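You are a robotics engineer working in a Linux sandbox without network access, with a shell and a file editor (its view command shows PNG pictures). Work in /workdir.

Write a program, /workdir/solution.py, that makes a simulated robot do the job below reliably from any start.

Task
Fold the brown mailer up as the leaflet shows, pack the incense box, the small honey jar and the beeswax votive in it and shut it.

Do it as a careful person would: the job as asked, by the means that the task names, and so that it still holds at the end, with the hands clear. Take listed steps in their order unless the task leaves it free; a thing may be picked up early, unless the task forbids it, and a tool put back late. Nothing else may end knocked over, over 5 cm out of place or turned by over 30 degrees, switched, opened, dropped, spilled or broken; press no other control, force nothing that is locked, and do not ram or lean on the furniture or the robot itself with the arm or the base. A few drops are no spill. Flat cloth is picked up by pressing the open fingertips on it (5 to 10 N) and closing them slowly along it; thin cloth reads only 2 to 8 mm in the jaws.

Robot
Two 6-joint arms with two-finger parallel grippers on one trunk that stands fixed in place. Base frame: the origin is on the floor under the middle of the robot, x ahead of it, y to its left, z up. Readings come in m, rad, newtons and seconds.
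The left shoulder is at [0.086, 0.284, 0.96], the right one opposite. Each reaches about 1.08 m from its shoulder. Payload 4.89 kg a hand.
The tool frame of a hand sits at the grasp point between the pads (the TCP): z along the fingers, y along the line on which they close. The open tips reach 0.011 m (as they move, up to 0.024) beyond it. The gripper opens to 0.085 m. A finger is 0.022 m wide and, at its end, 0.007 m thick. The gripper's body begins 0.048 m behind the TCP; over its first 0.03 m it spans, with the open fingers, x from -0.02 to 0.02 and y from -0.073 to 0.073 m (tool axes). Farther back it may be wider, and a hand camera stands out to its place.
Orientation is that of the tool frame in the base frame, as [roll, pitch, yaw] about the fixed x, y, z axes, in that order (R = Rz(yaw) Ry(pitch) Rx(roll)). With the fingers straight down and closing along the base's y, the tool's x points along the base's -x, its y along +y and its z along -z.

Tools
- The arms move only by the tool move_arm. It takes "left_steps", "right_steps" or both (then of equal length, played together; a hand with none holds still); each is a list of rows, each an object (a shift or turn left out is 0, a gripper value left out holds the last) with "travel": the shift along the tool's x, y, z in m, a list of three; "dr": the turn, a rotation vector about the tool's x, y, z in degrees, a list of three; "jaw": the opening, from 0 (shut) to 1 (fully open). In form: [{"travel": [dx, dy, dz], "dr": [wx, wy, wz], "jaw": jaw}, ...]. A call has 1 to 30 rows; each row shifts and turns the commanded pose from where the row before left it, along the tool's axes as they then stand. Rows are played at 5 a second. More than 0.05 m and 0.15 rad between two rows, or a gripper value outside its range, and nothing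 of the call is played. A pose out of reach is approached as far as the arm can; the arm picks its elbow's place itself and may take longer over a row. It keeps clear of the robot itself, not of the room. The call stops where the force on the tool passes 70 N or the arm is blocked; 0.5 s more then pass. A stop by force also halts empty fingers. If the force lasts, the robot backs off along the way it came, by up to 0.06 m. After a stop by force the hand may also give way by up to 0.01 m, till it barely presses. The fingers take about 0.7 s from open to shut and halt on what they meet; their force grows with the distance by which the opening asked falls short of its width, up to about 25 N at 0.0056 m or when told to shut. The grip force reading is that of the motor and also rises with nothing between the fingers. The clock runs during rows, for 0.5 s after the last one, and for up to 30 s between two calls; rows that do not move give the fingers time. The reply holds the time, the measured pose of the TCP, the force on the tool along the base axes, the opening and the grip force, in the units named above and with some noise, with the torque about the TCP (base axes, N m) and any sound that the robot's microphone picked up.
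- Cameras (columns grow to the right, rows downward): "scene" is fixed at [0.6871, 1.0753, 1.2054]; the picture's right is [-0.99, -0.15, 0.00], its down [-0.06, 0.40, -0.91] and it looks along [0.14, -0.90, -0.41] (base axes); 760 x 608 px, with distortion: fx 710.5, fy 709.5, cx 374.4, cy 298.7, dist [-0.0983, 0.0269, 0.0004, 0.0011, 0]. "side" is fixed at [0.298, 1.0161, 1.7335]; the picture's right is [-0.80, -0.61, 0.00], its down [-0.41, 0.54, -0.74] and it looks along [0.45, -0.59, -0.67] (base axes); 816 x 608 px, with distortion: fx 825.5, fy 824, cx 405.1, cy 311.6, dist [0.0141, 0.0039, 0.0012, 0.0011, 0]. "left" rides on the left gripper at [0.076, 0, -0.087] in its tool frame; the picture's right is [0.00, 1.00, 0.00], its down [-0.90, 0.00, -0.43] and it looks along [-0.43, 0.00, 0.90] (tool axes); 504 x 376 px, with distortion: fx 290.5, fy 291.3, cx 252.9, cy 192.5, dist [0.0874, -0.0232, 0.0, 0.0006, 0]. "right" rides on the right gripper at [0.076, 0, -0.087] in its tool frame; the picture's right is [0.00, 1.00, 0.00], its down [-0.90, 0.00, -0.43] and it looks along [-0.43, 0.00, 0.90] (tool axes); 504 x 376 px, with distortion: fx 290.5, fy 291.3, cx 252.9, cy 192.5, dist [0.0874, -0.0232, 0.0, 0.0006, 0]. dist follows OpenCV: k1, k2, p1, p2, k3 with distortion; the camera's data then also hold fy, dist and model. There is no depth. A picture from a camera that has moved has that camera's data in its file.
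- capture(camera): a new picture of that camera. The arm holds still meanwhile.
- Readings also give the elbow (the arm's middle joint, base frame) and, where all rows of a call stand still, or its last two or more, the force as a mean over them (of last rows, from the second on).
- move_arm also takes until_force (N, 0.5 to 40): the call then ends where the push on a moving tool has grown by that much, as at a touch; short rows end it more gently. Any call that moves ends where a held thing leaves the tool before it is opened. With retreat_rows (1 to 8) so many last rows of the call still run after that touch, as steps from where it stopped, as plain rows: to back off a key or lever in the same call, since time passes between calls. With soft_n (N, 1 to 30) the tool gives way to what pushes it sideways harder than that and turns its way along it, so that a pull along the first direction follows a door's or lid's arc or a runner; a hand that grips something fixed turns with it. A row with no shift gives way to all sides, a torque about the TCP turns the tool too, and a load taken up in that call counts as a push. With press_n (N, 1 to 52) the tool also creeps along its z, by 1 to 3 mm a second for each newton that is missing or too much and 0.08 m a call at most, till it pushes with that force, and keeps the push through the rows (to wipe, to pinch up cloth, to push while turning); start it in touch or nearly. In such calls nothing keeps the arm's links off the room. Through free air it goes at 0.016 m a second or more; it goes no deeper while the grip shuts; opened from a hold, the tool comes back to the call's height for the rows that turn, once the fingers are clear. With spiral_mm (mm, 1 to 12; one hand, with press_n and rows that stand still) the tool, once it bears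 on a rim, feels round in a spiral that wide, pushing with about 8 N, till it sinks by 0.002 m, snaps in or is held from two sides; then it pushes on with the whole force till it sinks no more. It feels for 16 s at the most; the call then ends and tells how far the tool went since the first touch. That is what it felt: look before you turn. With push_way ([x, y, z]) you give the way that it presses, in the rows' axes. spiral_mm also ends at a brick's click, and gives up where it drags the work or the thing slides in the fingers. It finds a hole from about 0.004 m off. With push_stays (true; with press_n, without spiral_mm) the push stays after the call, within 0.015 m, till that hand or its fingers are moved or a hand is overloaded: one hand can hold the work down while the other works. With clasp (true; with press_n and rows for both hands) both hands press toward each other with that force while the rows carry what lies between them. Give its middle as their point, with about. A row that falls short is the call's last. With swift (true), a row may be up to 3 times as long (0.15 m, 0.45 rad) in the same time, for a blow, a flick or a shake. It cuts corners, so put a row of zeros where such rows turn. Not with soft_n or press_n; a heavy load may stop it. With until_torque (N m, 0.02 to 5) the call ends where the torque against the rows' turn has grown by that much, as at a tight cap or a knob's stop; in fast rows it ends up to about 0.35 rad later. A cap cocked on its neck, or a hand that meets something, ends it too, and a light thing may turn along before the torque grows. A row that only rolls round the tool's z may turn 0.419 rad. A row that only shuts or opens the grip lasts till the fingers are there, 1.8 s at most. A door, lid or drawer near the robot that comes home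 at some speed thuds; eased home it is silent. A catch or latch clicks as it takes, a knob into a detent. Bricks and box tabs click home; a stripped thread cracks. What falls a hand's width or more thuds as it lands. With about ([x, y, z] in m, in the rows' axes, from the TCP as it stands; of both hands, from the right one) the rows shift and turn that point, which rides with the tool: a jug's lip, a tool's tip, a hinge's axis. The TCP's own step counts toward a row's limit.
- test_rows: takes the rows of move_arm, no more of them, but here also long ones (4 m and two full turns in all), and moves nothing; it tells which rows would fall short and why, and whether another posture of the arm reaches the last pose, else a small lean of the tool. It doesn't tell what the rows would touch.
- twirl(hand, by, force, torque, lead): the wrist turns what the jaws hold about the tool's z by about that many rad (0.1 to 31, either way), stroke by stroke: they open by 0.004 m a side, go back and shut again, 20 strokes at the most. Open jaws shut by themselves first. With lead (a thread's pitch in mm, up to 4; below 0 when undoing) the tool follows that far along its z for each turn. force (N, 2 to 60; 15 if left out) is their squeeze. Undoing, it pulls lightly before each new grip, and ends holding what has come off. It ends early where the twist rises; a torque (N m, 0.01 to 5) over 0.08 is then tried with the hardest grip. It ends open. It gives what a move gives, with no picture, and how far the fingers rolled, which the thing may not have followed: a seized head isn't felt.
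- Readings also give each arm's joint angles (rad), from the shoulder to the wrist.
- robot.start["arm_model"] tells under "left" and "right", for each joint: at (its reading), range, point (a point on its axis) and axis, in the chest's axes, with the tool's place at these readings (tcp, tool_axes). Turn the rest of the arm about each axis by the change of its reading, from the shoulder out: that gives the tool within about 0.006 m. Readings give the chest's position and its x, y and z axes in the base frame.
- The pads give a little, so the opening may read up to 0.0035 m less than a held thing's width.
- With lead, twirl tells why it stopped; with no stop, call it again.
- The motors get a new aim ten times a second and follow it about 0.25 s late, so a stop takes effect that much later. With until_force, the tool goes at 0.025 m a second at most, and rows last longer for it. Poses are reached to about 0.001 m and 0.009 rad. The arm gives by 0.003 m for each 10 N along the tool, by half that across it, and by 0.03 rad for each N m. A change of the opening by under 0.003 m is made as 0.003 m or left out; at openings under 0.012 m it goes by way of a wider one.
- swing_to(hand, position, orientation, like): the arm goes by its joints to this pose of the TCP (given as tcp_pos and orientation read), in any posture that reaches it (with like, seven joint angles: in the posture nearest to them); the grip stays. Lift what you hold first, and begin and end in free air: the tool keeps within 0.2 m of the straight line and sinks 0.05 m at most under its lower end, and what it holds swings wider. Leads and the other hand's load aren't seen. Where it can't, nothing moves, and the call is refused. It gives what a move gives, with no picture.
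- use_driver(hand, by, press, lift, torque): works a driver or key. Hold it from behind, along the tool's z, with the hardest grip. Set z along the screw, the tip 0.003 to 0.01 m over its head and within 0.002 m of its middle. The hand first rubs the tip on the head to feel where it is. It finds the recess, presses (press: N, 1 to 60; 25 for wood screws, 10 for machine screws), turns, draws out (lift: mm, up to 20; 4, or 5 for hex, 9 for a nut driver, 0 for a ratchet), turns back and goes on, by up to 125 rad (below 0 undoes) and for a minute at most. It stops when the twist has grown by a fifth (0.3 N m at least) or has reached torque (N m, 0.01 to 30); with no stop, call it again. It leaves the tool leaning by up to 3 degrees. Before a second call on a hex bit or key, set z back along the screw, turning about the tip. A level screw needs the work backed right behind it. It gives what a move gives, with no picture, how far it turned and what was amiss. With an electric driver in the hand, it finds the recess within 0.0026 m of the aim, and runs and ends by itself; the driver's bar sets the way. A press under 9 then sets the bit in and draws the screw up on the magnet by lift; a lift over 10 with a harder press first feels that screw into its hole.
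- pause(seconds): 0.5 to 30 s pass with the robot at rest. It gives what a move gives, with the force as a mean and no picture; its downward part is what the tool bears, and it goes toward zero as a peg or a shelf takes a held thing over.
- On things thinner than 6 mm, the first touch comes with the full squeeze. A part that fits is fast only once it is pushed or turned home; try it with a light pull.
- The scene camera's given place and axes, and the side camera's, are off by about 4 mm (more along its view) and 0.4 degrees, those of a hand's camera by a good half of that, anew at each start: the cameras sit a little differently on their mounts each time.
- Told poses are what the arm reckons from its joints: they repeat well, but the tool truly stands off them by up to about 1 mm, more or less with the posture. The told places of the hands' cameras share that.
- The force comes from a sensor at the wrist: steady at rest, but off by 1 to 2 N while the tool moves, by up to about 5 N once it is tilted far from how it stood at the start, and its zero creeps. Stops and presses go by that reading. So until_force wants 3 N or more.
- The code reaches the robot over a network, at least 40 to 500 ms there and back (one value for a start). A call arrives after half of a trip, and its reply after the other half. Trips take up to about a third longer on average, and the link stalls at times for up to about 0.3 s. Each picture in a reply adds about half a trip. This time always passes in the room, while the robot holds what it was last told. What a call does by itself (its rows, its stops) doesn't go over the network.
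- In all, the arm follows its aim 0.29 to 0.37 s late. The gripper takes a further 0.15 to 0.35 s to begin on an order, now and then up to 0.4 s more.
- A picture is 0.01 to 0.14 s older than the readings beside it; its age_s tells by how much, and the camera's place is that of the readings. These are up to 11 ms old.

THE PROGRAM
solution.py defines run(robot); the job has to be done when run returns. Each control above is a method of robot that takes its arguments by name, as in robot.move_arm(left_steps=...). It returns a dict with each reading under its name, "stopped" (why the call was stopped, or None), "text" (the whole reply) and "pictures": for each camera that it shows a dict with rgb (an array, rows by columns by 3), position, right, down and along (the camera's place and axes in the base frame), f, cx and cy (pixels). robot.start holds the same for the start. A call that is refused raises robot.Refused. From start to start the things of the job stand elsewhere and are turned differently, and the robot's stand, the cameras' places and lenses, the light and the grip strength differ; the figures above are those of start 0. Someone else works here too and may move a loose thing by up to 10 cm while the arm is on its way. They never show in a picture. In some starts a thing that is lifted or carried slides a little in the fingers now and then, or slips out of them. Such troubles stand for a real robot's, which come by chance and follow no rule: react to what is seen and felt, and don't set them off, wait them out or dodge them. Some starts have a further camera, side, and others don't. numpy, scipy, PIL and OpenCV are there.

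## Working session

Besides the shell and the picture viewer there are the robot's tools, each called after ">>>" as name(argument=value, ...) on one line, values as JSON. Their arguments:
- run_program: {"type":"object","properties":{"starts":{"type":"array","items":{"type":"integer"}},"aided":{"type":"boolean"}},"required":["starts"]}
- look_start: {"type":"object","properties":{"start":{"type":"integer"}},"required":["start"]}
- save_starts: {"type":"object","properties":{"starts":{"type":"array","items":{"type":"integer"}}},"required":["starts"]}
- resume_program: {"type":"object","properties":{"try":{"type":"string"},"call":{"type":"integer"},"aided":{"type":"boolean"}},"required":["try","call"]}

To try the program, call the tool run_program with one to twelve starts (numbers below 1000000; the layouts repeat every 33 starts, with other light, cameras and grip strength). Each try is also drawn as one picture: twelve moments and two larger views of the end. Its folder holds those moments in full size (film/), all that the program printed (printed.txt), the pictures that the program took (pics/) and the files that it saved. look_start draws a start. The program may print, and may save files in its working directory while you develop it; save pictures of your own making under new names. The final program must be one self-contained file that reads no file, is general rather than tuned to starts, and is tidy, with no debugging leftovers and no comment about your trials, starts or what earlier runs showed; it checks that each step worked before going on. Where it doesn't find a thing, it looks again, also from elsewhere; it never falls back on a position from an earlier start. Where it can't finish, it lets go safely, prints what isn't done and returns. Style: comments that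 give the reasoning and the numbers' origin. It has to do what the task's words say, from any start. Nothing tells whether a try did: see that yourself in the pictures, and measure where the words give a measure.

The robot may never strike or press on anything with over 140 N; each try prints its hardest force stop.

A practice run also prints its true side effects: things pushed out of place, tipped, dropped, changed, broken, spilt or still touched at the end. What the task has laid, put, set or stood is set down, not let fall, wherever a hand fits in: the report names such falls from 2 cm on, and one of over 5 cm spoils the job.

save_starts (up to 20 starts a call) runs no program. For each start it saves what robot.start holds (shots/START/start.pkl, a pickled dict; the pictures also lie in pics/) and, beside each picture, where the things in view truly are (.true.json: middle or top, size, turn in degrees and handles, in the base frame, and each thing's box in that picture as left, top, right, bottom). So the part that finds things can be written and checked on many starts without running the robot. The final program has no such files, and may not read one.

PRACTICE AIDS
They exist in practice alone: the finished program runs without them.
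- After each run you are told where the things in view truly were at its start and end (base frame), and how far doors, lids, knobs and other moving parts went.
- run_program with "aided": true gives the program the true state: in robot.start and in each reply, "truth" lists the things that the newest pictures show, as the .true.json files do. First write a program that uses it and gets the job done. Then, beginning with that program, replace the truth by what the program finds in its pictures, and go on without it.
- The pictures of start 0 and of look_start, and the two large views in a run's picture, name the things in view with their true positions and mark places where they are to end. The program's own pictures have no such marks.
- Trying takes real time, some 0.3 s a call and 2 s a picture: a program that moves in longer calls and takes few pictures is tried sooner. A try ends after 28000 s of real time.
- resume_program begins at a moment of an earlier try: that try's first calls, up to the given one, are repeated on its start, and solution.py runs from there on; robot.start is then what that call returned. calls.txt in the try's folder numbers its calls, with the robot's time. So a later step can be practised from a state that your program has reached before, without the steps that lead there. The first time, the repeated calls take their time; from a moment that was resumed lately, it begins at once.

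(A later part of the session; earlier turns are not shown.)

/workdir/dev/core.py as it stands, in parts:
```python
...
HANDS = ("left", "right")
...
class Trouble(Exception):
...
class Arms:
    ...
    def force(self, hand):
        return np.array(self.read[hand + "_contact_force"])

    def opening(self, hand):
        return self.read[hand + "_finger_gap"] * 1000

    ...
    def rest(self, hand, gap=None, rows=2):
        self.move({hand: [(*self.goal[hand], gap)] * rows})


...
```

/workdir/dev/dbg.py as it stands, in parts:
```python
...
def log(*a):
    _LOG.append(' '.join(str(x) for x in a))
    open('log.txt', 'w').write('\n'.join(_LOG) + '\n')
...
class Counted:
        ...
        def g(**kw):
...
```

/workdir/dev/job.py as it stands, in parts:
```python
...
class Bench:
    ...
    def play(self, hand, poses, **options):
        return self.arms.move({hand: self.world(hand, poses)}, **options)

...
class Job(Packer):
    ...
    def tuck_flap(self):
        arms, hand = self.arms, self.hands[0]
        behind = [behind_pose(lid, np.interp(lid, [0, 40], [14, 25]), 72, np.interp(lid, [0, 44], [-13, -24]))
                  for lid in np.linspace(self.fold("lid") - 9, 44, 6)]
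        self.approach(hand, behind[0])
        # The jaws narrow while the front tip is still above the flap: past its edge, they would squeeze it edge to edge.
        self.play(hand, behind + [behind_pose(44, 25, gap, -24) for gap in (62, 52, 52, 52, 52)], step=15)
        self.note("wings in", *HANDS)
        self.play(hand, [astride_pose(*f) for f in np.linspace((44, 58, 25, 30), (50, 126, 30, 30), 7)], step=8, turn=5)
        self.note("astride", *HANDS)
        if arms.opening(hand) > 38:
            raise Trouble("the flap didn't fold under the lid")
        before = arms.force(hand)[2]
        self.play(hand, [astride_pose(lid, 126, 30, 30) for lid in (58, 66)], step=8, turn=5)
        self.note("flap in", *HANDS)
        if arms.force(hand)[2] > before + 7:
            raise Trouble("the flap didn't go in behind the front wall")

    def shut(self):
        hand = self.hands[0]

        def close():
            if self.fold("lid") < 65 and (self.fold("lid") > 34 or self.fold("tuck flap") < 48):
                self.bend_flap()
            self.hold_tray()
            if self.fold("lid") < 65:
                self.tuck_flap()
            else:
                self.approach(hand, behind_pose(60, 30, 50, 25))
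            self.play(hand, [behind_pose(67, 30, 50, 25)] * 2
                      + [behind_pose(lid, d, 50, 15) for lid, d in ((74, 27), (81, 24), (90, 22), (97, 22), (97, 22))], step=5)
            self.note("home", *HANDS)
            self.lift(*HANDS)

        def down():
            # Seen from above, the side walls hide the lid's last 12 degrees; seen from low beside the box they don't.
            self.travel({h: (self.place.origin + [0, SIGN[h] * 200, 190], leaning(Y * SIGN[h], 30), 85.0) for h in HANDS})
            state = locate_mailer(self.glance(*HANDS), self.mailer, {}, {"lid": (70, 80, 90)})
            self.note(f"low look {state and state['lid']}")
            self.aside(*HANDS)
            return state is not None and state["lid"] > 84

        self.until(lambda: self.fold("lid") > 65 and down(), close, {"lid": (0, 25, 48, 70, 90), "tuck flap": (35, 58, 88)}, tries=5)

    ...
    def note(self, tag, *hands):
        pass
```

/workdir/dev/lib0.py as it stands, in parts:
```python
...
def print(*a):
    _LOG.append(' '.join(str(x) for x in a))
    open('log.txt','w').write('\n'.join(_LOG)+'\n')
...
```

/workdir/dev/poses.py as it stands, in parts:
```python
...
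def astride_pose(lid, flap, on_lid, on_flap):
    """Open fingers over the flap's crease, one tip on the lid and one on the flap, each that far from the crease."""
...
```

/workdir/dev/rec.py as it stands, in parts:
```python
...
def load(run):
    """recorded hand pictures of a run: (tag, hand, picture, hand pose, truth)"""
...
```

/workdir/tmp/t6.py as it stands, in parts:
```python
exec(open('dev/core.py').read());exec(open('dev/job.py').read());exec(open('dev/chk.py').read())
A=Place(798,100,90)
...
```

>>> resume_program(try="044_start17", call=410, aided=true)

```text
start 17: the program ran to its end; ended at 1215 s after 103 calls; force stops 0; side effects: none; picture: runs/048_start17/film.png
truly, at the start (base frame, m): brown mailer middle [0.767, 0.232, 0.741], turned -101.0 degrees; incense box middle [0.854, -0.002, 0.753], turned -98.0 degrees; brown mailer inside top [0.771, 0.231, 0.743], turned -101.0 degrees; small honey jar middle [1.052, 0.387, 0.759], turned 44.0 degrees; beeswax votive middle [0.916, 0.421, 0.756], turned -16.0 degrees; brown mailer left front ear middle [0.71, 0.368, 0.741], turned to -0.0 degrees (shut 90.0, open 0.0); brown mailer right inner wall middle [0.729, 0.034, 0.741], turned to 0.0 degrees (shut 90.0, open 0.0); brown mailer right front ear middle [0.663, 0.126, 0.741], turned to -0.0 degrees (shut 90.0, open 0.0); brown mailer right wall top middle [0.735, 0.067, 0.741], turned to 0.0 degrees (shut 90.0, open 0.0); brown mailer front wall middle [0.686, 0.247, 0.741], turned to -0.0 degrees (shut 90.0, open 0.0); brown mailer right outer wall middle [0.741, 0.1, 0.741], turned to -0.0 degrees (shut 90.0, open 0.0); brown mailer left wall top middle [0.799, 0.396, 0.741], turned to 0.0 degrees (shut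 90.0, open 0.0); brown mailer left outer wall middle [0.792, 0.363, 0.741], turned to -0.0 degrees (shut 90.0, open 0.0); brown mailer left inner wall middle [0.805, 0.429, 0.741], turned to 0.0 degrees (shut 90.0, open 0.0)
truly, at the end (base frame, m): brown mailer middle [0.664, 0.098, 0.741], turned -90.0 degrees; incense box middle [0.667, 0.038, 0.756], turned 179.0 degrees; brown mailer inside top [0.668, 0.098, 0.743], turned -90.0 degrees; small honey jar middle [0.65, 0.149, 0.762], turned 40.0 degrees; beeswax votive middle [0.681, 0.098, 0.76], turned -29.0 degrees; brown mailer right wall top middle [0.663, -0.002, 0.803], turned to 81.6 degrees (shut 90.0, open 0.0); brown mailer left wall top middle [0.664, 0.198, 0.803], turned to 82.5 degrees (shut 90.0, open 0.0); brown mailer right outer wall middle [0.663, -0.005, 0.772], turned to 89.6 degrees (shut 90.0, open 0.0); brown mailer left outer wall middle [0.664, 0.202, 0.772], turned to 89.6 degrees (shut 90.0, open 0.0); brown mailer right lid wing middle [0.664, 0.006, 0.778], turned to 89.0 degrees (shut 90.0, open 0.0); brown mailer right inner wall middle [0.663, 0.002, 0.774], turned to 97.6 degrees (shut 90.0, open 0.0); brown mailer left lid wing middle [0.666, 0.19, 0.778], turned to 89.0 degrees (shut 90.0, open 0.0); brown mailer lid middle [0.664, 0.098, 0.8], turned to 91.4 degrees (shut 90.0, open 0.0); brown mailer front wall middle [0.611, 0.098, 0.772], turned to 89.2 degrees (shut 90.0, open 0.0); brown mailer tuck flap middle [0.614, 0.098, 0.771], turned to 88.2 degrees (shut 90.0, open 0.0)
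truly, parts that move: brown mailer left front ear turns from 90 (shut) to 0 (open) degrees: -0 at the start, -0 to 89.5 on the way, 89.5 at the end; brown mailer right inner wall turns from 90 (shut) to 0 (open) degrees: 0 at the start, 0 to 97.8 on the way, 97.6 at the end; brown mailer right front ear turns from 90 (shut) to 0 (open) degrees: -0 at the start, -0 to 90 on the way, 89.5 at the end; brown mailer right wall top turns from 90 (shut) to 0 (open) degrees: 0 at the start, 0 to 81.6 on the way, 81.6 at the end; brown mailer front wall turns from 90 (shut) to 0 (open) degrees: -0 at the start, -0 to 91.3 on the way, 89.2 at the end; brown mailer right outer wall turns from 90 (shut) to 0 (open) degrees: -0 at the start, -0 to 90.4 on the way, 89.6 at the end; brown mailer left wall top turns from 90 (shut) to 0 (open) degrees: 0 at the start, 0 to 82.5 on the way, 82.5 at the end; brown mailer left outer wall turns from 90 (shut) to 0 (open) degrees: -0 at the start, -0 to 89.6 on the way, 89.6 at the end
```

```bash
cd /workdir && cat runs/048_start17/log.txt | sed -E 's/(L|R)(top|inner|outer|be|fe|wing)=[0-9/]+ //g' | cut -c1-190
```

```text
=== shut #410
pressed #416 t=970 back=91 front=90 lid=-4 flap=58 | r F[-2  0 21] e[ 1 -1 10] g72.0
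CASE 5 (0, 0, 0) 0
wings in #418 t=979 back=91 front=90 lid=41 flap=58 | l F[ 4 -1  2] e[1 0 1] g52.7 | r F[-2  0 21] e[ 1 -1 10] g72.0
astride #419 t=985 back=91 front=90 lid=46 flap=122 | l F[0 2 3] e[0 0 2] g30.5 | r F[-2  0 20] e[ 1 -1 10] g72.0
retry after: undo #419 t=985 back=91 front=90 lid=46 flap=122
   STOP: 988.1 stopped in row 5 (left hand): the held thing left the tool ['until', 'attempt', 'withdraw', 'go']
look #427 t=998 (680,97,-90) err(-1.1,-0.5,-0.3) front=90/90 back=90/91 lid=27/25 flap=70/69 Rinner=90/98
again #427 t=998 
pressed #432 t=1012  | r F[-2  1 19] e[1 1 9] g71.5
CASE 4 (0, 4, 0) 0
wings in #434 t=1021 lid=39 | l F[ 2 -2  1] e[0 0 0] g52.5 | r F[-2  1 19] e[1 1 9] g71.5
   STOP: 1027.0 stopped in row 18 (left hand): the held thing left the tool ['close', '_tuck', 'tuck_flap', 'play']
astride #436 t=1028 lid=46 flap=127 | l F[-3  2  4] e[-1  0  1] g30.5 | r F[-2  0 22] e[1 1 9] g72.5
retry after: undo #436 t=1028 lid=46 flap=127
look #443 t=1040 (666,98,-90) err(-1.9,-0.3,-0.3) flap=75/73 Rinner=90/98
again #443 t=1040 
pressed #448 t=1054  | r F[-2  1 20] e[2 1 9] g72.0
CASE 0 (0, -3, 0) 0
wings in #450 t=1062 lid=43 | l F[ 1 -1  2] e[1 0 0] g52.5 | r F[-2  0 20] e[2 1 9] g72.0
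astride #451 t=1066 lid=50 flap=116 | l F[-3  2  4] e[-1  0  1] g29.5 | r F[-1  1 20] e[2 1 9] g72.0
retry after: undo #451 t=1066 lid=50 flap=116
look #458 t=1078 (663,97,-90) err(-1.5,-0.5,-0.3) Rinner=90/98
again #458 t=1078 
pressed #463 t=1092  | r F[-1  1 21] e[1 1 9] g72.0
CASE 0 (0, 0, 0) 1
wings in #465 t=1100 lid=42 | l F[ 1 -2  2] e[0 0 0] g52.0 | r F[-1  1 20] e[1 1 9] g72.0
home #466 t=1106 lid=87 flap=43 | l F[ 0  5 23] e[ 2  0 10] g52.0 | r F[-1  0 20] e[1 1 9] g72.0
   STOP: 1107.0 stopped in row 2 (right hand): the held thing left the tool ['until', 'attempt', 'close', 'lift']
look #472 t=1114 (662,97,-90) err(-1.9,-0.5,-0.3) lid=49/47 flap=59/59 Rinner=90/98
again #472 t=1114 
pressed #478 t=1130  | r F[-1  1 21] e[ 1  0 10] g72.0
pinch #481 t=1139 back=86 flap=42 | l F[-6  4  7] e[-2  0  3] g3.2
flap bent #482 t=1144 back=86 lid=-51 flap=117 | l F[-3  6  2] e[0 0 0] g2.7 | r F[-1  1 21] e[ 1  0 10] g72.0
   STOP: 1151.2 stopped in row 2 (right hand): the held thing left the tool ['until', 'attempt', 'bend', 'lift']
look #490 t=1159 (664,98,-90) err(0.4,-0.4,-0.2) back=90/86 lid=-5/-5 flap=69/69 Rinner=90/98
pressed #496 t=1175 back=90 | r F[-2  1 20] e[ 1  1 11] g71.5
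wings in #498 t=1183 back=91 lid=40 | l F[ 1 -2  2] e[-1  0  1] g52.7 | r F[-1  1 20] e[ 1  1 11] g71.5
   STOP: 1186.9 stopped in row 14 (left hand): the held thing left the tool ['close', '_tuck', 'tuck_flap', 'play']
astride #500 t=1188 back=90 lid=49 flap=125 | l F[-4  2  4] e[-1  0  1] g29.3 | r F[-3  1 23] e[ 1  1 10] g72.5
flap in #501 t=1190 back=90 lid=64 flap=126 | l F[-3  3  4] e[0 0 1] g29.5 | r F[-2  1 24] e[ 1  0 10] g72.5
home #502 t=1194 back=91 lid=91 flap=88 | l F[-1  3 12] e[0 0 4] g51.5 | r F[-2  1 24] e[ 1  0 10] g72.5
   STOP: 1195.1 stopped in row 2 (right hand): the held thing left the tool ['until', 'attempt', 'close', 'lift']
look #508 t=1202 (663,97,-90) err(-1.1,-0.6,-0.3) back=90/91 lid=90/91 flap=88/88 Rinner=90/98
low look 86.81977089025014 #512 t=1209 
=== END
```

```bash
cd /workdir && python3 - <<'EOF'
s=open('dev/job.py').read()
a=s.index("        if arms.opening(hand) > 38:"); b=s.index("    def shut(self):")
s=s[:a]+'''        if arms.opening(hand) < 38:
            before = arms.force(hand)[2]
            self.play(hand, [astride_pose(lid, 126, 30, 30) for lid in (58, 66)], step=8, turn=5)
            self.note("flap in", *HANDS)
            if arms.force(hand)[2] < before + 7:
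                return
        arms.rest(hand, 75, rows=4)
        raise Trouble("the flap didn't go in behind the front wall")

'''+s[b:]
open('dev/job.py','w').write(s)
EOF
grep -n -B3 -A8 -E "^slip|left the fingers" runs/04[0123]_*/log.txt | cut -c1-210 | head -50; for d in 11 14 29; do echo "=== $d"; sed -n '/=== pack/,$p' runs/044_start$d/log.txt | sed -E 's/(L|R)(top|inner|outer|be|fe|wing)=[0-9/]+ //g' | grep -v "^close look\|^gripped" | cut -c1-170 | head -48; done
```

```text
runs/041_start27/log.txt-93-close look at incense box #244 t=455  inc err[1.  2.1] tilt 0
runs/041_start27/log.txt-94-gripped incense box #247 t=461  | r F[0 0 1] e[0 0 0] g41.5
runs/041_start27/log.txt-95-   STOP: 465.7 stopped in row 21 (right hand): the held thing left the tool ['run', '<lambda>', 'pack', 'carry']
runs/041_start27/log.txt:96:slip #248 t=466  inc err[ 250.  -324.9] tilt 0
runs/041_start27/log.txt-97-   fit 553 0.88
runs/041_start27/log.txt-98-look #254 t=474 (697,-100,-90) err(-1.2,1.4,0.1) Ltop=89/81 Linner=90/98 Rtop=90/81 Rinner=90/98 inc err[ 250.  -324.9] tilt 0
runs/041_start27/log.txt-99-   0.90 0.90 incense box 698 -246 -0
runs/041_start27/log.txt-100-   0.63 0.63 incense box 685 -232 88
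runs/041_start27/log.txt-101-   0.21 0.21 incense box 698 -245 55
runs/041_start27/log.txt-102-Traceback (most recent call last):
runs/041_start27/log.txt-103-  File "solution.py", line 1564, in run
runs/041_start27/log.txt-104-    step()
=== 11
=== pack #214
pinch #217 t=426 box off(-3,1,0) tilt 0  | l F[0 0 0] e[-1  1  0] g2.7
look #223 t=435 (697,100,-90) err(-0.0,-0.5,-0.1) Rinner=90/98
pack incense box Grasp(hand='right', toward=-180.0, lean=10.0, width=42.0, gap=70.0) #230 t=449 
   INJECT drop incense box at [ 84.   1. 109.]
slip #232 t=456  inc err[ 248.2 -208.5] tilt 90
retry after: injected #234 t=459 
look #239 t=464 (697,99,-90) err(-0.2,-0.7,-0.1) TRUE inc [73.  2. 24.] yaw 88 tilt 90
refound incense box 0.46 #239 t=464  inc err[ 1.5 -5. ] tilt 90 inc in[73.  2. 24.] yaw 88 tilt 90
retry after: the incense box didn't come between the fingers #245 t=479 box off(4,11,-2) tilt 0 
look #250 t=486 (701,109,-92) err(0.4,-0.9,-0.0) TRUE inc [83.  1. 24.] yaw 90 tilt 90
Traceback (most recent call last):
  File "solution.py", line 1786, in run
    step()
    ~~~~^^
  File "solution.py", line 1461, in pack_all
    self.find_again(name)
    ~~~~~~~~~~~~~~~^^^^^^
  File "solution.py", line 1073, in find_again
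    raise Trouble(f"the {name} is lost from sight")
<run_path>.Trouble: the incense box is lost from sight

=== 14
=== pack #198
pinch #201 t=431 box off(-3,-0,0) tilt 0  | l F[0 1 0] e[ 0  1 -2] g2.7
look #207 t=441 (698,101,-90) err(-0.2,0.5,-0.0) Rinner=90/98
pack incense box Grasp(hand='right', toward=-180.0, lean=10.0, width=42.0, gap=70.0) #214 t=456 
   INJECT drop incense box at [186.  -1. 109.]
slip #216 t=461  inc err[ -12.9 -153. ] tilt 0
retry after: injected #218 t=465 
look #223 t=470 (697,100,-90) err(-0.6,0.3,-0.0) TRUE inc [186.  -1.  13.] yaw 90 tilt 0
refound incense box 0.98 #223 t=470  inc err[ 1.6 -0.5] tilt 0
park incense box Grasp(hand='right', toward=np.float64(-179.51397376082758), lean=10, width=42.0, gap=70.0) at [ 668.  -165.   740.4] #231 t=480 
set incense box -0.5 #241 t=501  | r F[-1  1  1] e[0 0 0] g41.3
pack incense box Grasp(hand='right', toward=-180.0, lean=10.0, width=42.0, gap=70.0) #250 t=517 
set incense box 0.2 #253 t=527  | r F[0 1 1] e[0 0 0] g41.3
pushed #257 t=537 box off(1,-3,0) tilt 0  inc in[60.  3. 16.] yaw 90 tilt 0 | r F[-1  1  0] e[0 0 0] g0.0
look #262 t=544 (698,97,-90) err(-0.1,0.1,0.0) TRUE inc [60.  3. 16.] yaw 90 tilt 0
refound incense box 0.84 #262 t=544  inc err[2.  0.2] tilt 0
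pack votive Grasp(hand='left', toward=-160.0, lean=10.0, width=42.0, gap=70.0) #269 t=560 
   INJECT drop votive at [ 0. 18. 84.]
slip #271 t=568  vot err[ 75.2 460.5] tilt 0
retry after: injected #273 t=571 
look #278 t=578 (698,97,-90) err(0.0,-0.0,-0.0) TRUE vot [ 0. 19. 20.] yaw -87 tilt 0
refound votive 0.63 #278 t=578  vot err[ 0.8 -0. ] tilt 0 vot in[ 0. 19. 20.] yaw -87 tilt 0
slide votive (2.5, 'right', 180, 30) by [-15.7  -0.    0. ] #278 t=578 
pressed #283 t=592 box off(6,3,-4) tilt 0  | l F[-4  1 19] e[0 0 9] g72.2
pressed #288 t=600 box off(6,3,-4) tilt 0  | r F[-2  1  6] e[ 0 -1  4] g0.0
   STOP: 604.1 stopped in row 3 (left hand): the held thing left the tool ['find_again', 'look', 'watches', 'travel']
look #295 t=610 (704,100,-93) err(0.4,0.2,0.5) TRUE vot [-0. 20. 20.] yaw -84 tilt 0
refound votive 0.61 #295 t=610  vot err[ 0.5 -0.1] tilt 0
slide votive (2.5, 'right', 180, 30) by [-16.1   1.    0. ] #295 t=610 
pressed #300 t=623 box off(6,2,-4) tilt 0  | l F[-2  1 20] e[0 0 9] g72.5
pressed #305 t=632 box off(6,2,-4) tilt 0  | r F[-2  0  7] e[0 0 4] g0.0
   STOP: 635.5 stopped in row 3 (left hand): the held thing left the tool ['find_again', 'look', 'watches', 'travel']
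look #312 t=641 (710,102,-97) err(0.4,0.3,0.1) TRUE inc [60.  3. 16.] yaw 89 tilt 0 TRUE vot [-0. 20. 20.] yaw -83 tilt 0
refound votive 0.62 #312 t=641  vot err[1.1 0.1] tilt 0
slide votive (np.float64(2.6176554103722527), 'left', 180, 30) by [-16.7   1.8   0. ] #312 t=641 
pressed #317 t=654 box off(5,-3,3) tilt 0  | r F[-3  3 20] e[0 1 9] g72.2
pressed #322 t=664 box off(5,-3,3) tilt 0  | l F[ 1 -1  8] e[ 0 -1  3] g0.0
   STOP: 667.1 stopped in row 3 (right hand): the held thing left the tool ['find_again', 'look', 'watches', 'travel']
look #329 t=672 (717,99,-94) err(1.6,-0.0,0.4) TRUE inc [60.  4. 16.] yaw 90 tilt 0 TRUE vot [-0. 21. 20.] yaw -84 tilt 0
refound votive 0.58 #329 t=672  inc err[-7.7  3.9] tilt 0 vot err[1.5 0.1] tilt 0
slide votive (np.float64(2.580997358804434), 'right', 180, 30) by [-17.    0.7   0. ] #329 t=672 
pressed #334 t=686 box off(5,2,-3) tilt 0  | l F[-2  1 20] e[1 0 9] g72.5
pressed #338 t=694 box off(5,2,-3) tilt 0  | r F[-2  0  7] e[0 0 4] g0.0
   STOP: 697.6 stopped in row 3 (left hand): the held thing left the tool ['find_again', 'look', 'watches', 'travel']
   fit 457 0.79
   fit 457 0.79
look #345 t=703 (723,101,-97) err(0.8,0.4,-0.4) TRUE vot [-1. 22. 20.] yaw -83 tilt 0
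refound votive 0.59 #345 t=703  vot err[ 1.1 -0.4] tilt 0 vot in[-1. 22. 20.] yaw -83 tilt 0
=== 29
=== pack #227
pinch #230 t=514  | l F[0 0 0] e[1 0 0] g2.7
look #236 t=524 (696,100,-90) err(-1.8,-0.2,0.4) Rinner=90/98
pack incense box Grasp(hand='right', toward=-180.0, lean=10.0, width=42.0, gap=70.0) #243 t=541 
   INJECT drop incense box at [157.  -1. 109.]
slip #245 t=548  inc err[ 133.5 -167.5] tilt 0
retry after: injected #247 t=552 
look #252 t=559 (696,100,-90) err(-1.8,0.0,0.4) TRUE inc [156.   1.  13.] yaw -90 tilt 0
refound incense box 0.93 #252 t=559  inc err[0.7 1. ] tilt 0
park incense box Grasp(hand='right', toward=np.float64(178.7982178215061), lean=10, width=42.0, gap=70.0) at [ 667.  -165.   740.4] #260 t=570 
retry after: the incense box didn't come between the fingers #266 t=585 box off(2,2,-0) tilt 0 
look #271 t=592 (697,103,-90) err(-1.4,0.7,0.3) Rinner=90/98
refound incense box 0.83 #271 t=592  inc err[0.4 0.6] tilt 0
park incense box Grasp(hand='right', toward=np.float64(179.8292327198186), lean=10, width=42.0, gap=70.0) at [ 667.  -165.   740.4] #279 t=602 
retry after: the incense box didn't come between the fingers #285 t=618 
look #290 t=624 (697,103,-90) err(-0.9,0.1,0.3) Rinner=90/98
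refound incense box 0.83 #290 t=624  inc err[0.4 0.6] tilt 0
park incense box Grasp(hand='right', toward=np.float64(179.75806085470686), lean=10, width=42.0, gap=70.0) at [ 667.  -165.   740.4] #298 t=636 
retry after: the incense box didn't come between the fingers #304 t=651 
look #309 t=658 (697,104,-90) err(-2.0,0.6,0.4) Rinner=90/98
refound incense box 0.89 #309 t=658  inc err[0.2 0.6] tilt 0
park incense box Grasp(hand='right', toward=np.float64(-179.98915027289945), lean=10, width=42.0, gap=70.0) at [ 667.  -165.   740.4] #317 t=668 
retry after: the incense box didn't come between the fingers #323 t=684 
look #328 t=690 (698,104,-90) err(-1.4,0.9,0.4) Rinner=90/98
refound incense box 0.87 #328 t=690  inc err[0.7 0.6] tilt 0
park incense box Grasp(hand='right', toward=np.float64(179.2608391996415), lean=10, width=42.0, gap=70.0) at [ 667.  -165.   740.4] #336 t=702 
retry after: the incense box didn't come between the fingers #342 t=716 
look #347 t=724 (698,104,-90) err(-1.4,0.3,0.4) Rinner=90/98
refound incense box 0.79 #347 t=724  inc err[0.8 0.8] tilt 0
park incense box Grasp(hand='right', toward=np.float64(179.69832527476467), lean=20, width=42.0, gap=70.0) at [ 667.  -165.   740.4] #355 t=736 
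retry after: the incense box didn't come between the fingers #361 t=751 
look #366 t=758 (698,105,-90) err(-1.5,-0.1,0.5) Rinner=90/98
refound incense box 0.96 #366 t=758  inc err[0.6 0.5] tilt 0
park incense box Grasp(hand='right', toward=np.float64(-90.18581690270156), lean=10, width=70.0, gap=85.0) at [ 667.  -165.   740.4] #374 t=769 
set incense box 0.3 #384 t=793  | r F[0 0 1] e[0 0 0] g68.8
pack incense box Grasp(hand='right', toward=-180.0, lean=10.0, width=42.0, gap=70.0) #393 t=813 
set incense box -0.0 #396 t=824  | r F[-1  1  0] e[0 0 0] g41.0
pushed #400 t=834 box off(2,-4,1) tilt 0  inc in[59.  4. 16.] yaw -90 tilt 0 | r F[-1  2  0] e[ 0 -1  0] g0.0
look #405 t=841 (699,101,-89) err(-1.1,-0.2,-0.3) TRUE inc [59.  4. 16.] yaw -90 tilt 0
refound incense box 0.87 #405 t=841  inc err[-0.2  0.3] tilt 0
pack votive Grasp(hand='left', toward=-170.0, lean=10.0, width=42.0, gap=70.0) #412 t=859 
   INJECT drop votive at [-216.   -0.  114.]
slip #414 t=865  vot err[105.8  91.1] tilt 0
retry after: injected #416 t=868 
look #421 t=875 (699,101,-89) err(-1.2,0.1,-0.3) TRUE vot [-228.   14.   17.] yaw -177 tilt 0
refound votive 0.79 #421 t=875  vot err[ 0.2 -0.2] tilt 0
pack votive Grasp(hand='left', toward=-180.0, lean=10.0, width=42.0, gap=70.0) #428 t=891 
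set votive 0.2 #431 t=902  | l F[ 0 -1  0] e[0 0 0] g41.0
```

```bash
cd /workdir && grep -h -B5 -A4 "didn't come" runs/044_start{31,19,23,52}/log.txt | sed -E 's/(L|R)(top|inner|outer|be|fe|wing)=[0-9/]+ //g' | cut -c1-170 | head -40; sed -n 1,36p dev/chk.py; grep -h "^set \|^gripped" runs/04[234]_*/log.txt | sed -E 's/#[0-9]+ t=[0-9]+//; s/box off.*\|/|/' | awk '{print}' | python3 -c "
import sys,re,collections
D=collections.defaultdict(list)
for l in sys.stdin:
    m=re.match(r'(set|gripped) (incense box|votive|honey jar) ?(-?[\d.]+)?.*g([\d.]+)',l)
    if m:
        D[m[1],m[2],'g'].append(float(m[4]))
        if m[3]: D[m[1],m[2],'dz'].append(float(m[3]))
for k,v in sorted(D.items()): v=sorted(v);print(k,len(v),v[:3],v[len(v)//2],v[-4:])
"
```

```text
pushed #253 t=554 box off(2,-4,0) tilt 0  inc in[59.  3. 16.] yaw 90 tilt 0 | r F[0 1 1] e[1 0 0] g0.0
look #258 t=563 (691,97,-90) err(-1.8,-0.4,0.1) TRUE inc [59.  3. 16.] yaw 90 tilt 0
refound incense box 0.88 #258 t=563  inc err[-0.7 -1.3] tilt 0 hon err[-5.1 -5. ] tilt 0 vot err[-3.3 -4.2] tilt 0
close look at votive 0.57 #262 t=572  vot err[-0.8 -0.8] tilt 0
gripped votive #265 t=580  | l F[-1  0  1] e[-1  1  0] g33.9
retry after: the votive didn't come between the fingers #266 t=582 
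look #271 t=590 (691,97,-90) err(-1.6,-0.5,0.1) Rinner=90/98
refound votive 0.78 #271 t=590  hon err[-5.1 -5. ] tilt 0 vot err[2.2 0.5] tilt 0
close look at votive 0.58 #275 t=600  vot err[-0.4 -1.3] tilt 0
gripped votive #278 t=607  | l F[0 0 0] e[-1  1  1] g41.2
"""offline clearance checks and drawing"""
import numpy as np,cv2
def boxpts(lo,hi,d=4):
    ax=[np.linspace(a,b,max(2,int(np.ceil((b-a)/d))+1)) for a,b in zip(lo,hi)]
    G=np.stack(np.meshgrid(*ax,indexing='ij'),-1).reshape(-1,3)
    return G[((G==lo)|(G==hi)).any(1)]
def bar(a,b,w,hx,d=4):
    a,b=np.array(a,float),np.array(b,float);L=np.linalg.norm(b-a);u=(b-a)/L;n=np.array([-u[1],u[0]])
    P=boxpts([-hx,-w/2,-w/3],[hx,w/2,L+w/3],d);yz=a+P[:,1:2]*n+P[:,2:3]*u
    return np.column_stack([P[:,0],yz])
def cyl(a,b,r,d=8):
    a,b=np.array(a,float),np.array(b,float);u=unit(b-a);n=unit(np.cross(u,[0.3,0.5,0.81]));m=np.cross(u,n)
    t=np.linspace(0,2*np.pi,int(2*np.pi*r/d),endpoint=False);ring=np.outer(np.cos(t),n)+np.outer(np.sin(t),m)
    out=[a+(b-a)*k+ring*r for k in np.linspace(0,1,int(np.linalg.norm(b-a)/d)+2)]
    out+=[e+ring*r*k for e in(a,b) for k in(0.3,0.65)]
    return np.vstack(out)
_H={}
def hand_parts(gap):
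    gap=round(gap)
    if gap in _H:return _H[gap]
    t=tip_reach(gap);g=gap/2;drv=(np.interp(gap,[0,42,85],[57,64,64]),np.interp(gap,[0,42,85],[-66,-79,-92]))
    pad=boxpts([-11,g,t-37.5],[11,g+7,t],2);pad=pad[~((abs(pad[:,0])>9)&(pad[:,2]>t-1))]
    fing=np.vstack([pad,boxpts([-7.5,g+7,t-37.5],[7.5,g+13,t-8],2.5)])
    kn=np.vstack([bar((g+7,t-44),(g+23,t-49),13,13.5),bar((g+7,t-50),(13,-80),12,19.5),bar((g+23,t-50),drv,13,10),bar(drv,(32,-92),13,8)])
    mir=lambda P:np.vstack([P,P*[1,-1,1]])
    palm=np.vstack([boxpts([-15,-16,-70],[15,16,-48]),boxpts([-15,-40,-100],[15,40,-72])])
    parts={'f+':fing,'f-':fing*[1,-1,1],'knuckle':np.vstack([mir(kn),palm]),'body':cyl([0,0,-100],[0,0,-200],39),
           'block':boxpts([-55,-20,-122],[-30,20,-85],6),'cam':np.vstack([boxpts([66,-16,-116],[99,16,-84],6),boxpts([38,-8,-124],[66,8,-104],6)])}
    _H[gap]=parts;return parts
def arm_pts(hand,p,R):
    q=joints_for(hand,p,R)
    if q is None:return None
    m=np.array([1,1 if hand=='left' else -1,1.]);hd=-q[0];r=np.array([np.cos(hd),np.sin(hd),0]);a=np.array([-r[1],r[0],0])
    d=lambda t:r*np.sin(t)+Z*np.cos(t)
    e=SHOULDER+425*d(q[1]);w=e+392*d(q[1]+q[2]);u=d(q[1]+q[2]-q[3]+np.pi/2);w1=w-a*134;w2=w1+u*100;z=m*R[:,2]
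    return m*np.vstack([cyl(e-a*7,w-a*7,45,16),cyl(w+a*52,w-a*90,42,14),cyl(w1-u*58,w1+u*55,42,14),cyl(w2-z*58,w2+z*45,42,14)])
('gripped', 'honey jar', 'g') 34 [45.1, 45.1, 45.1] 45.6 [46.1, 47.1, 47.5, 47.5]
('gripped', 'incense box', 'g') 57 [35.1, 37.2, 37.3] 41.2 [68.8, 68.8, 69.2, 69.3]
('gripped', 'votive', 'g') 32 [33.9, 34.3, 34.6] 41.0 [41.2, 41.2, 41.3, 41.3]
('set', 'honey jar', 'dz') 28 [-0.7, -0.7, -0.6] 0.3 [0.7, 0.9, 1.0, 1.2]
('set', 'honey jar', 'g') 28 [45.1, 45.1, 45.1] 45.6 [46.1, 47.1, 47.5, 47.5]
('set', 'incense box', 'dz') 46 [-1.9, -1.7, -1.1] 0.4 [3.4, 5.1, 10.5, 15.4]
('set', 'incense box', 'g') 46 [40.5, 40.8, 41.0] 41.3 [68.8, 68.8, 69.2, 69.3]
('set', 'votive', 'dz') 22 [-0.6, -0.5, -0.3] 0.3 [0.6, 0.7, 0.9, 3.7]
('set', 'votive', 'g') 22 [40.7, 40.7, 40.7] 40.9 [41.2, 41.2, 41.2, 41.3]
```

```bash
cd /workdir && grep -E "^gripped.*g3[0-9]\.|^set incense box (1[05]|[35])\." runs/04[234]_*/log.txt | cut -c1-200; python3 - <<'EOF'
import pickle,re,glob
for f in sorted(glob.glob('/workdir/runs/04[234]_*/log.txt')):
    for l in open(f):
        m=re.match(r'gripped (incense|votive|honey).* #(\d+) .*g3\d\.',l)
        if m:
            R=pickle.load(open(f.replace('log.txt','rec.pkl'),'rb'));n=int(m[2])
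            b=[r for r in R if r[0]<n][-1];a=[r for r in R if r[0]>n][:2]
            g=lambda r:[(t['centre'],t.get('yaw')) for k,t in r[4].items() if m[1] in k]
            print(f[-22:-8],m[1],g(b),[g(x) for x in a][-1:])
EOF
```

```text
runs/042_start44/log.txt:set incense box 15.4 #18 t=32  | r F[0 0 1] e[0 0 0] g41.2
runs/042_start52/log.txt:gripped incense box #15 t=24 box off(-3,1,0) tilt 0  | r F[1 0 0] e[-1 -1 -1] g37.2
runs/042_start62/log.txt:gripped incense box #257 t=606  | r F[0 1 0] e[0 2 0] g37.3
runs/042_start62/log.txt:set incense box 5.1 #273 t=643  | r F[0 1 1] e[0 0 0] g41.3
runs/043_start1/log.txt:set incense box 10.5 #237 t=482  | r F[0 0 1] e[0 0 0] g41.2
runs/043_start27/log.txt:gripped votive #27 t=46  | l F[-1  0  0] e[ 0  0 -1] g34.3
runs/043_start29/log.txt:gripped votive #15 t=27  | l F[0 0 0] e[0 0 0] g34.6
runs/044_start11/log.txt:gripped incense box #244 t=477 box off(4,10,-2) tilt 0  | r F[0 0 2] e[0 0 0] g35.1
runs/044_start23/log.txt:set incense box 3.4 #234 t=460 box off(2,1,0) tilt 0  | r F[1 0 1] e[0 0 0] g41.1
runs/044_start31/log.txt:gripped votive #265 t=580  | l F[-1  0  1] e[-1  1  0] g33.9
ns/042_start52 incense [([0.997, -0.084, 0.753], -165.0)] [[([1.063, -0.065, 0.753], -161.0)]]
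ns/042_start62 incense [([0.838, -0.225, 0.753], -180.0)] [[([0.906, -0.183, 0.753], -179.0)]]
ns/043_start27 votive [([0.92, -0.062, 0.756], 9.0)] [[([1.011, -0.036, 0.757], 14.0)]]
ns/043_start29 votive [([0.815, 0.362, 0.756], 113.0)] [[([0.897, 0.381, 0.757], 108.0)]]
ns/044_start11 incense [([0.699, 0.027, 0.764], -2.0)] [[([0.699, 0.027, 0.764], -2.0)]]
ns/044_start31 votive [([0.908, 0.428, 0.756], -30.0)] [[([0.864, 0.503, 0.757], -28.0)]]
```

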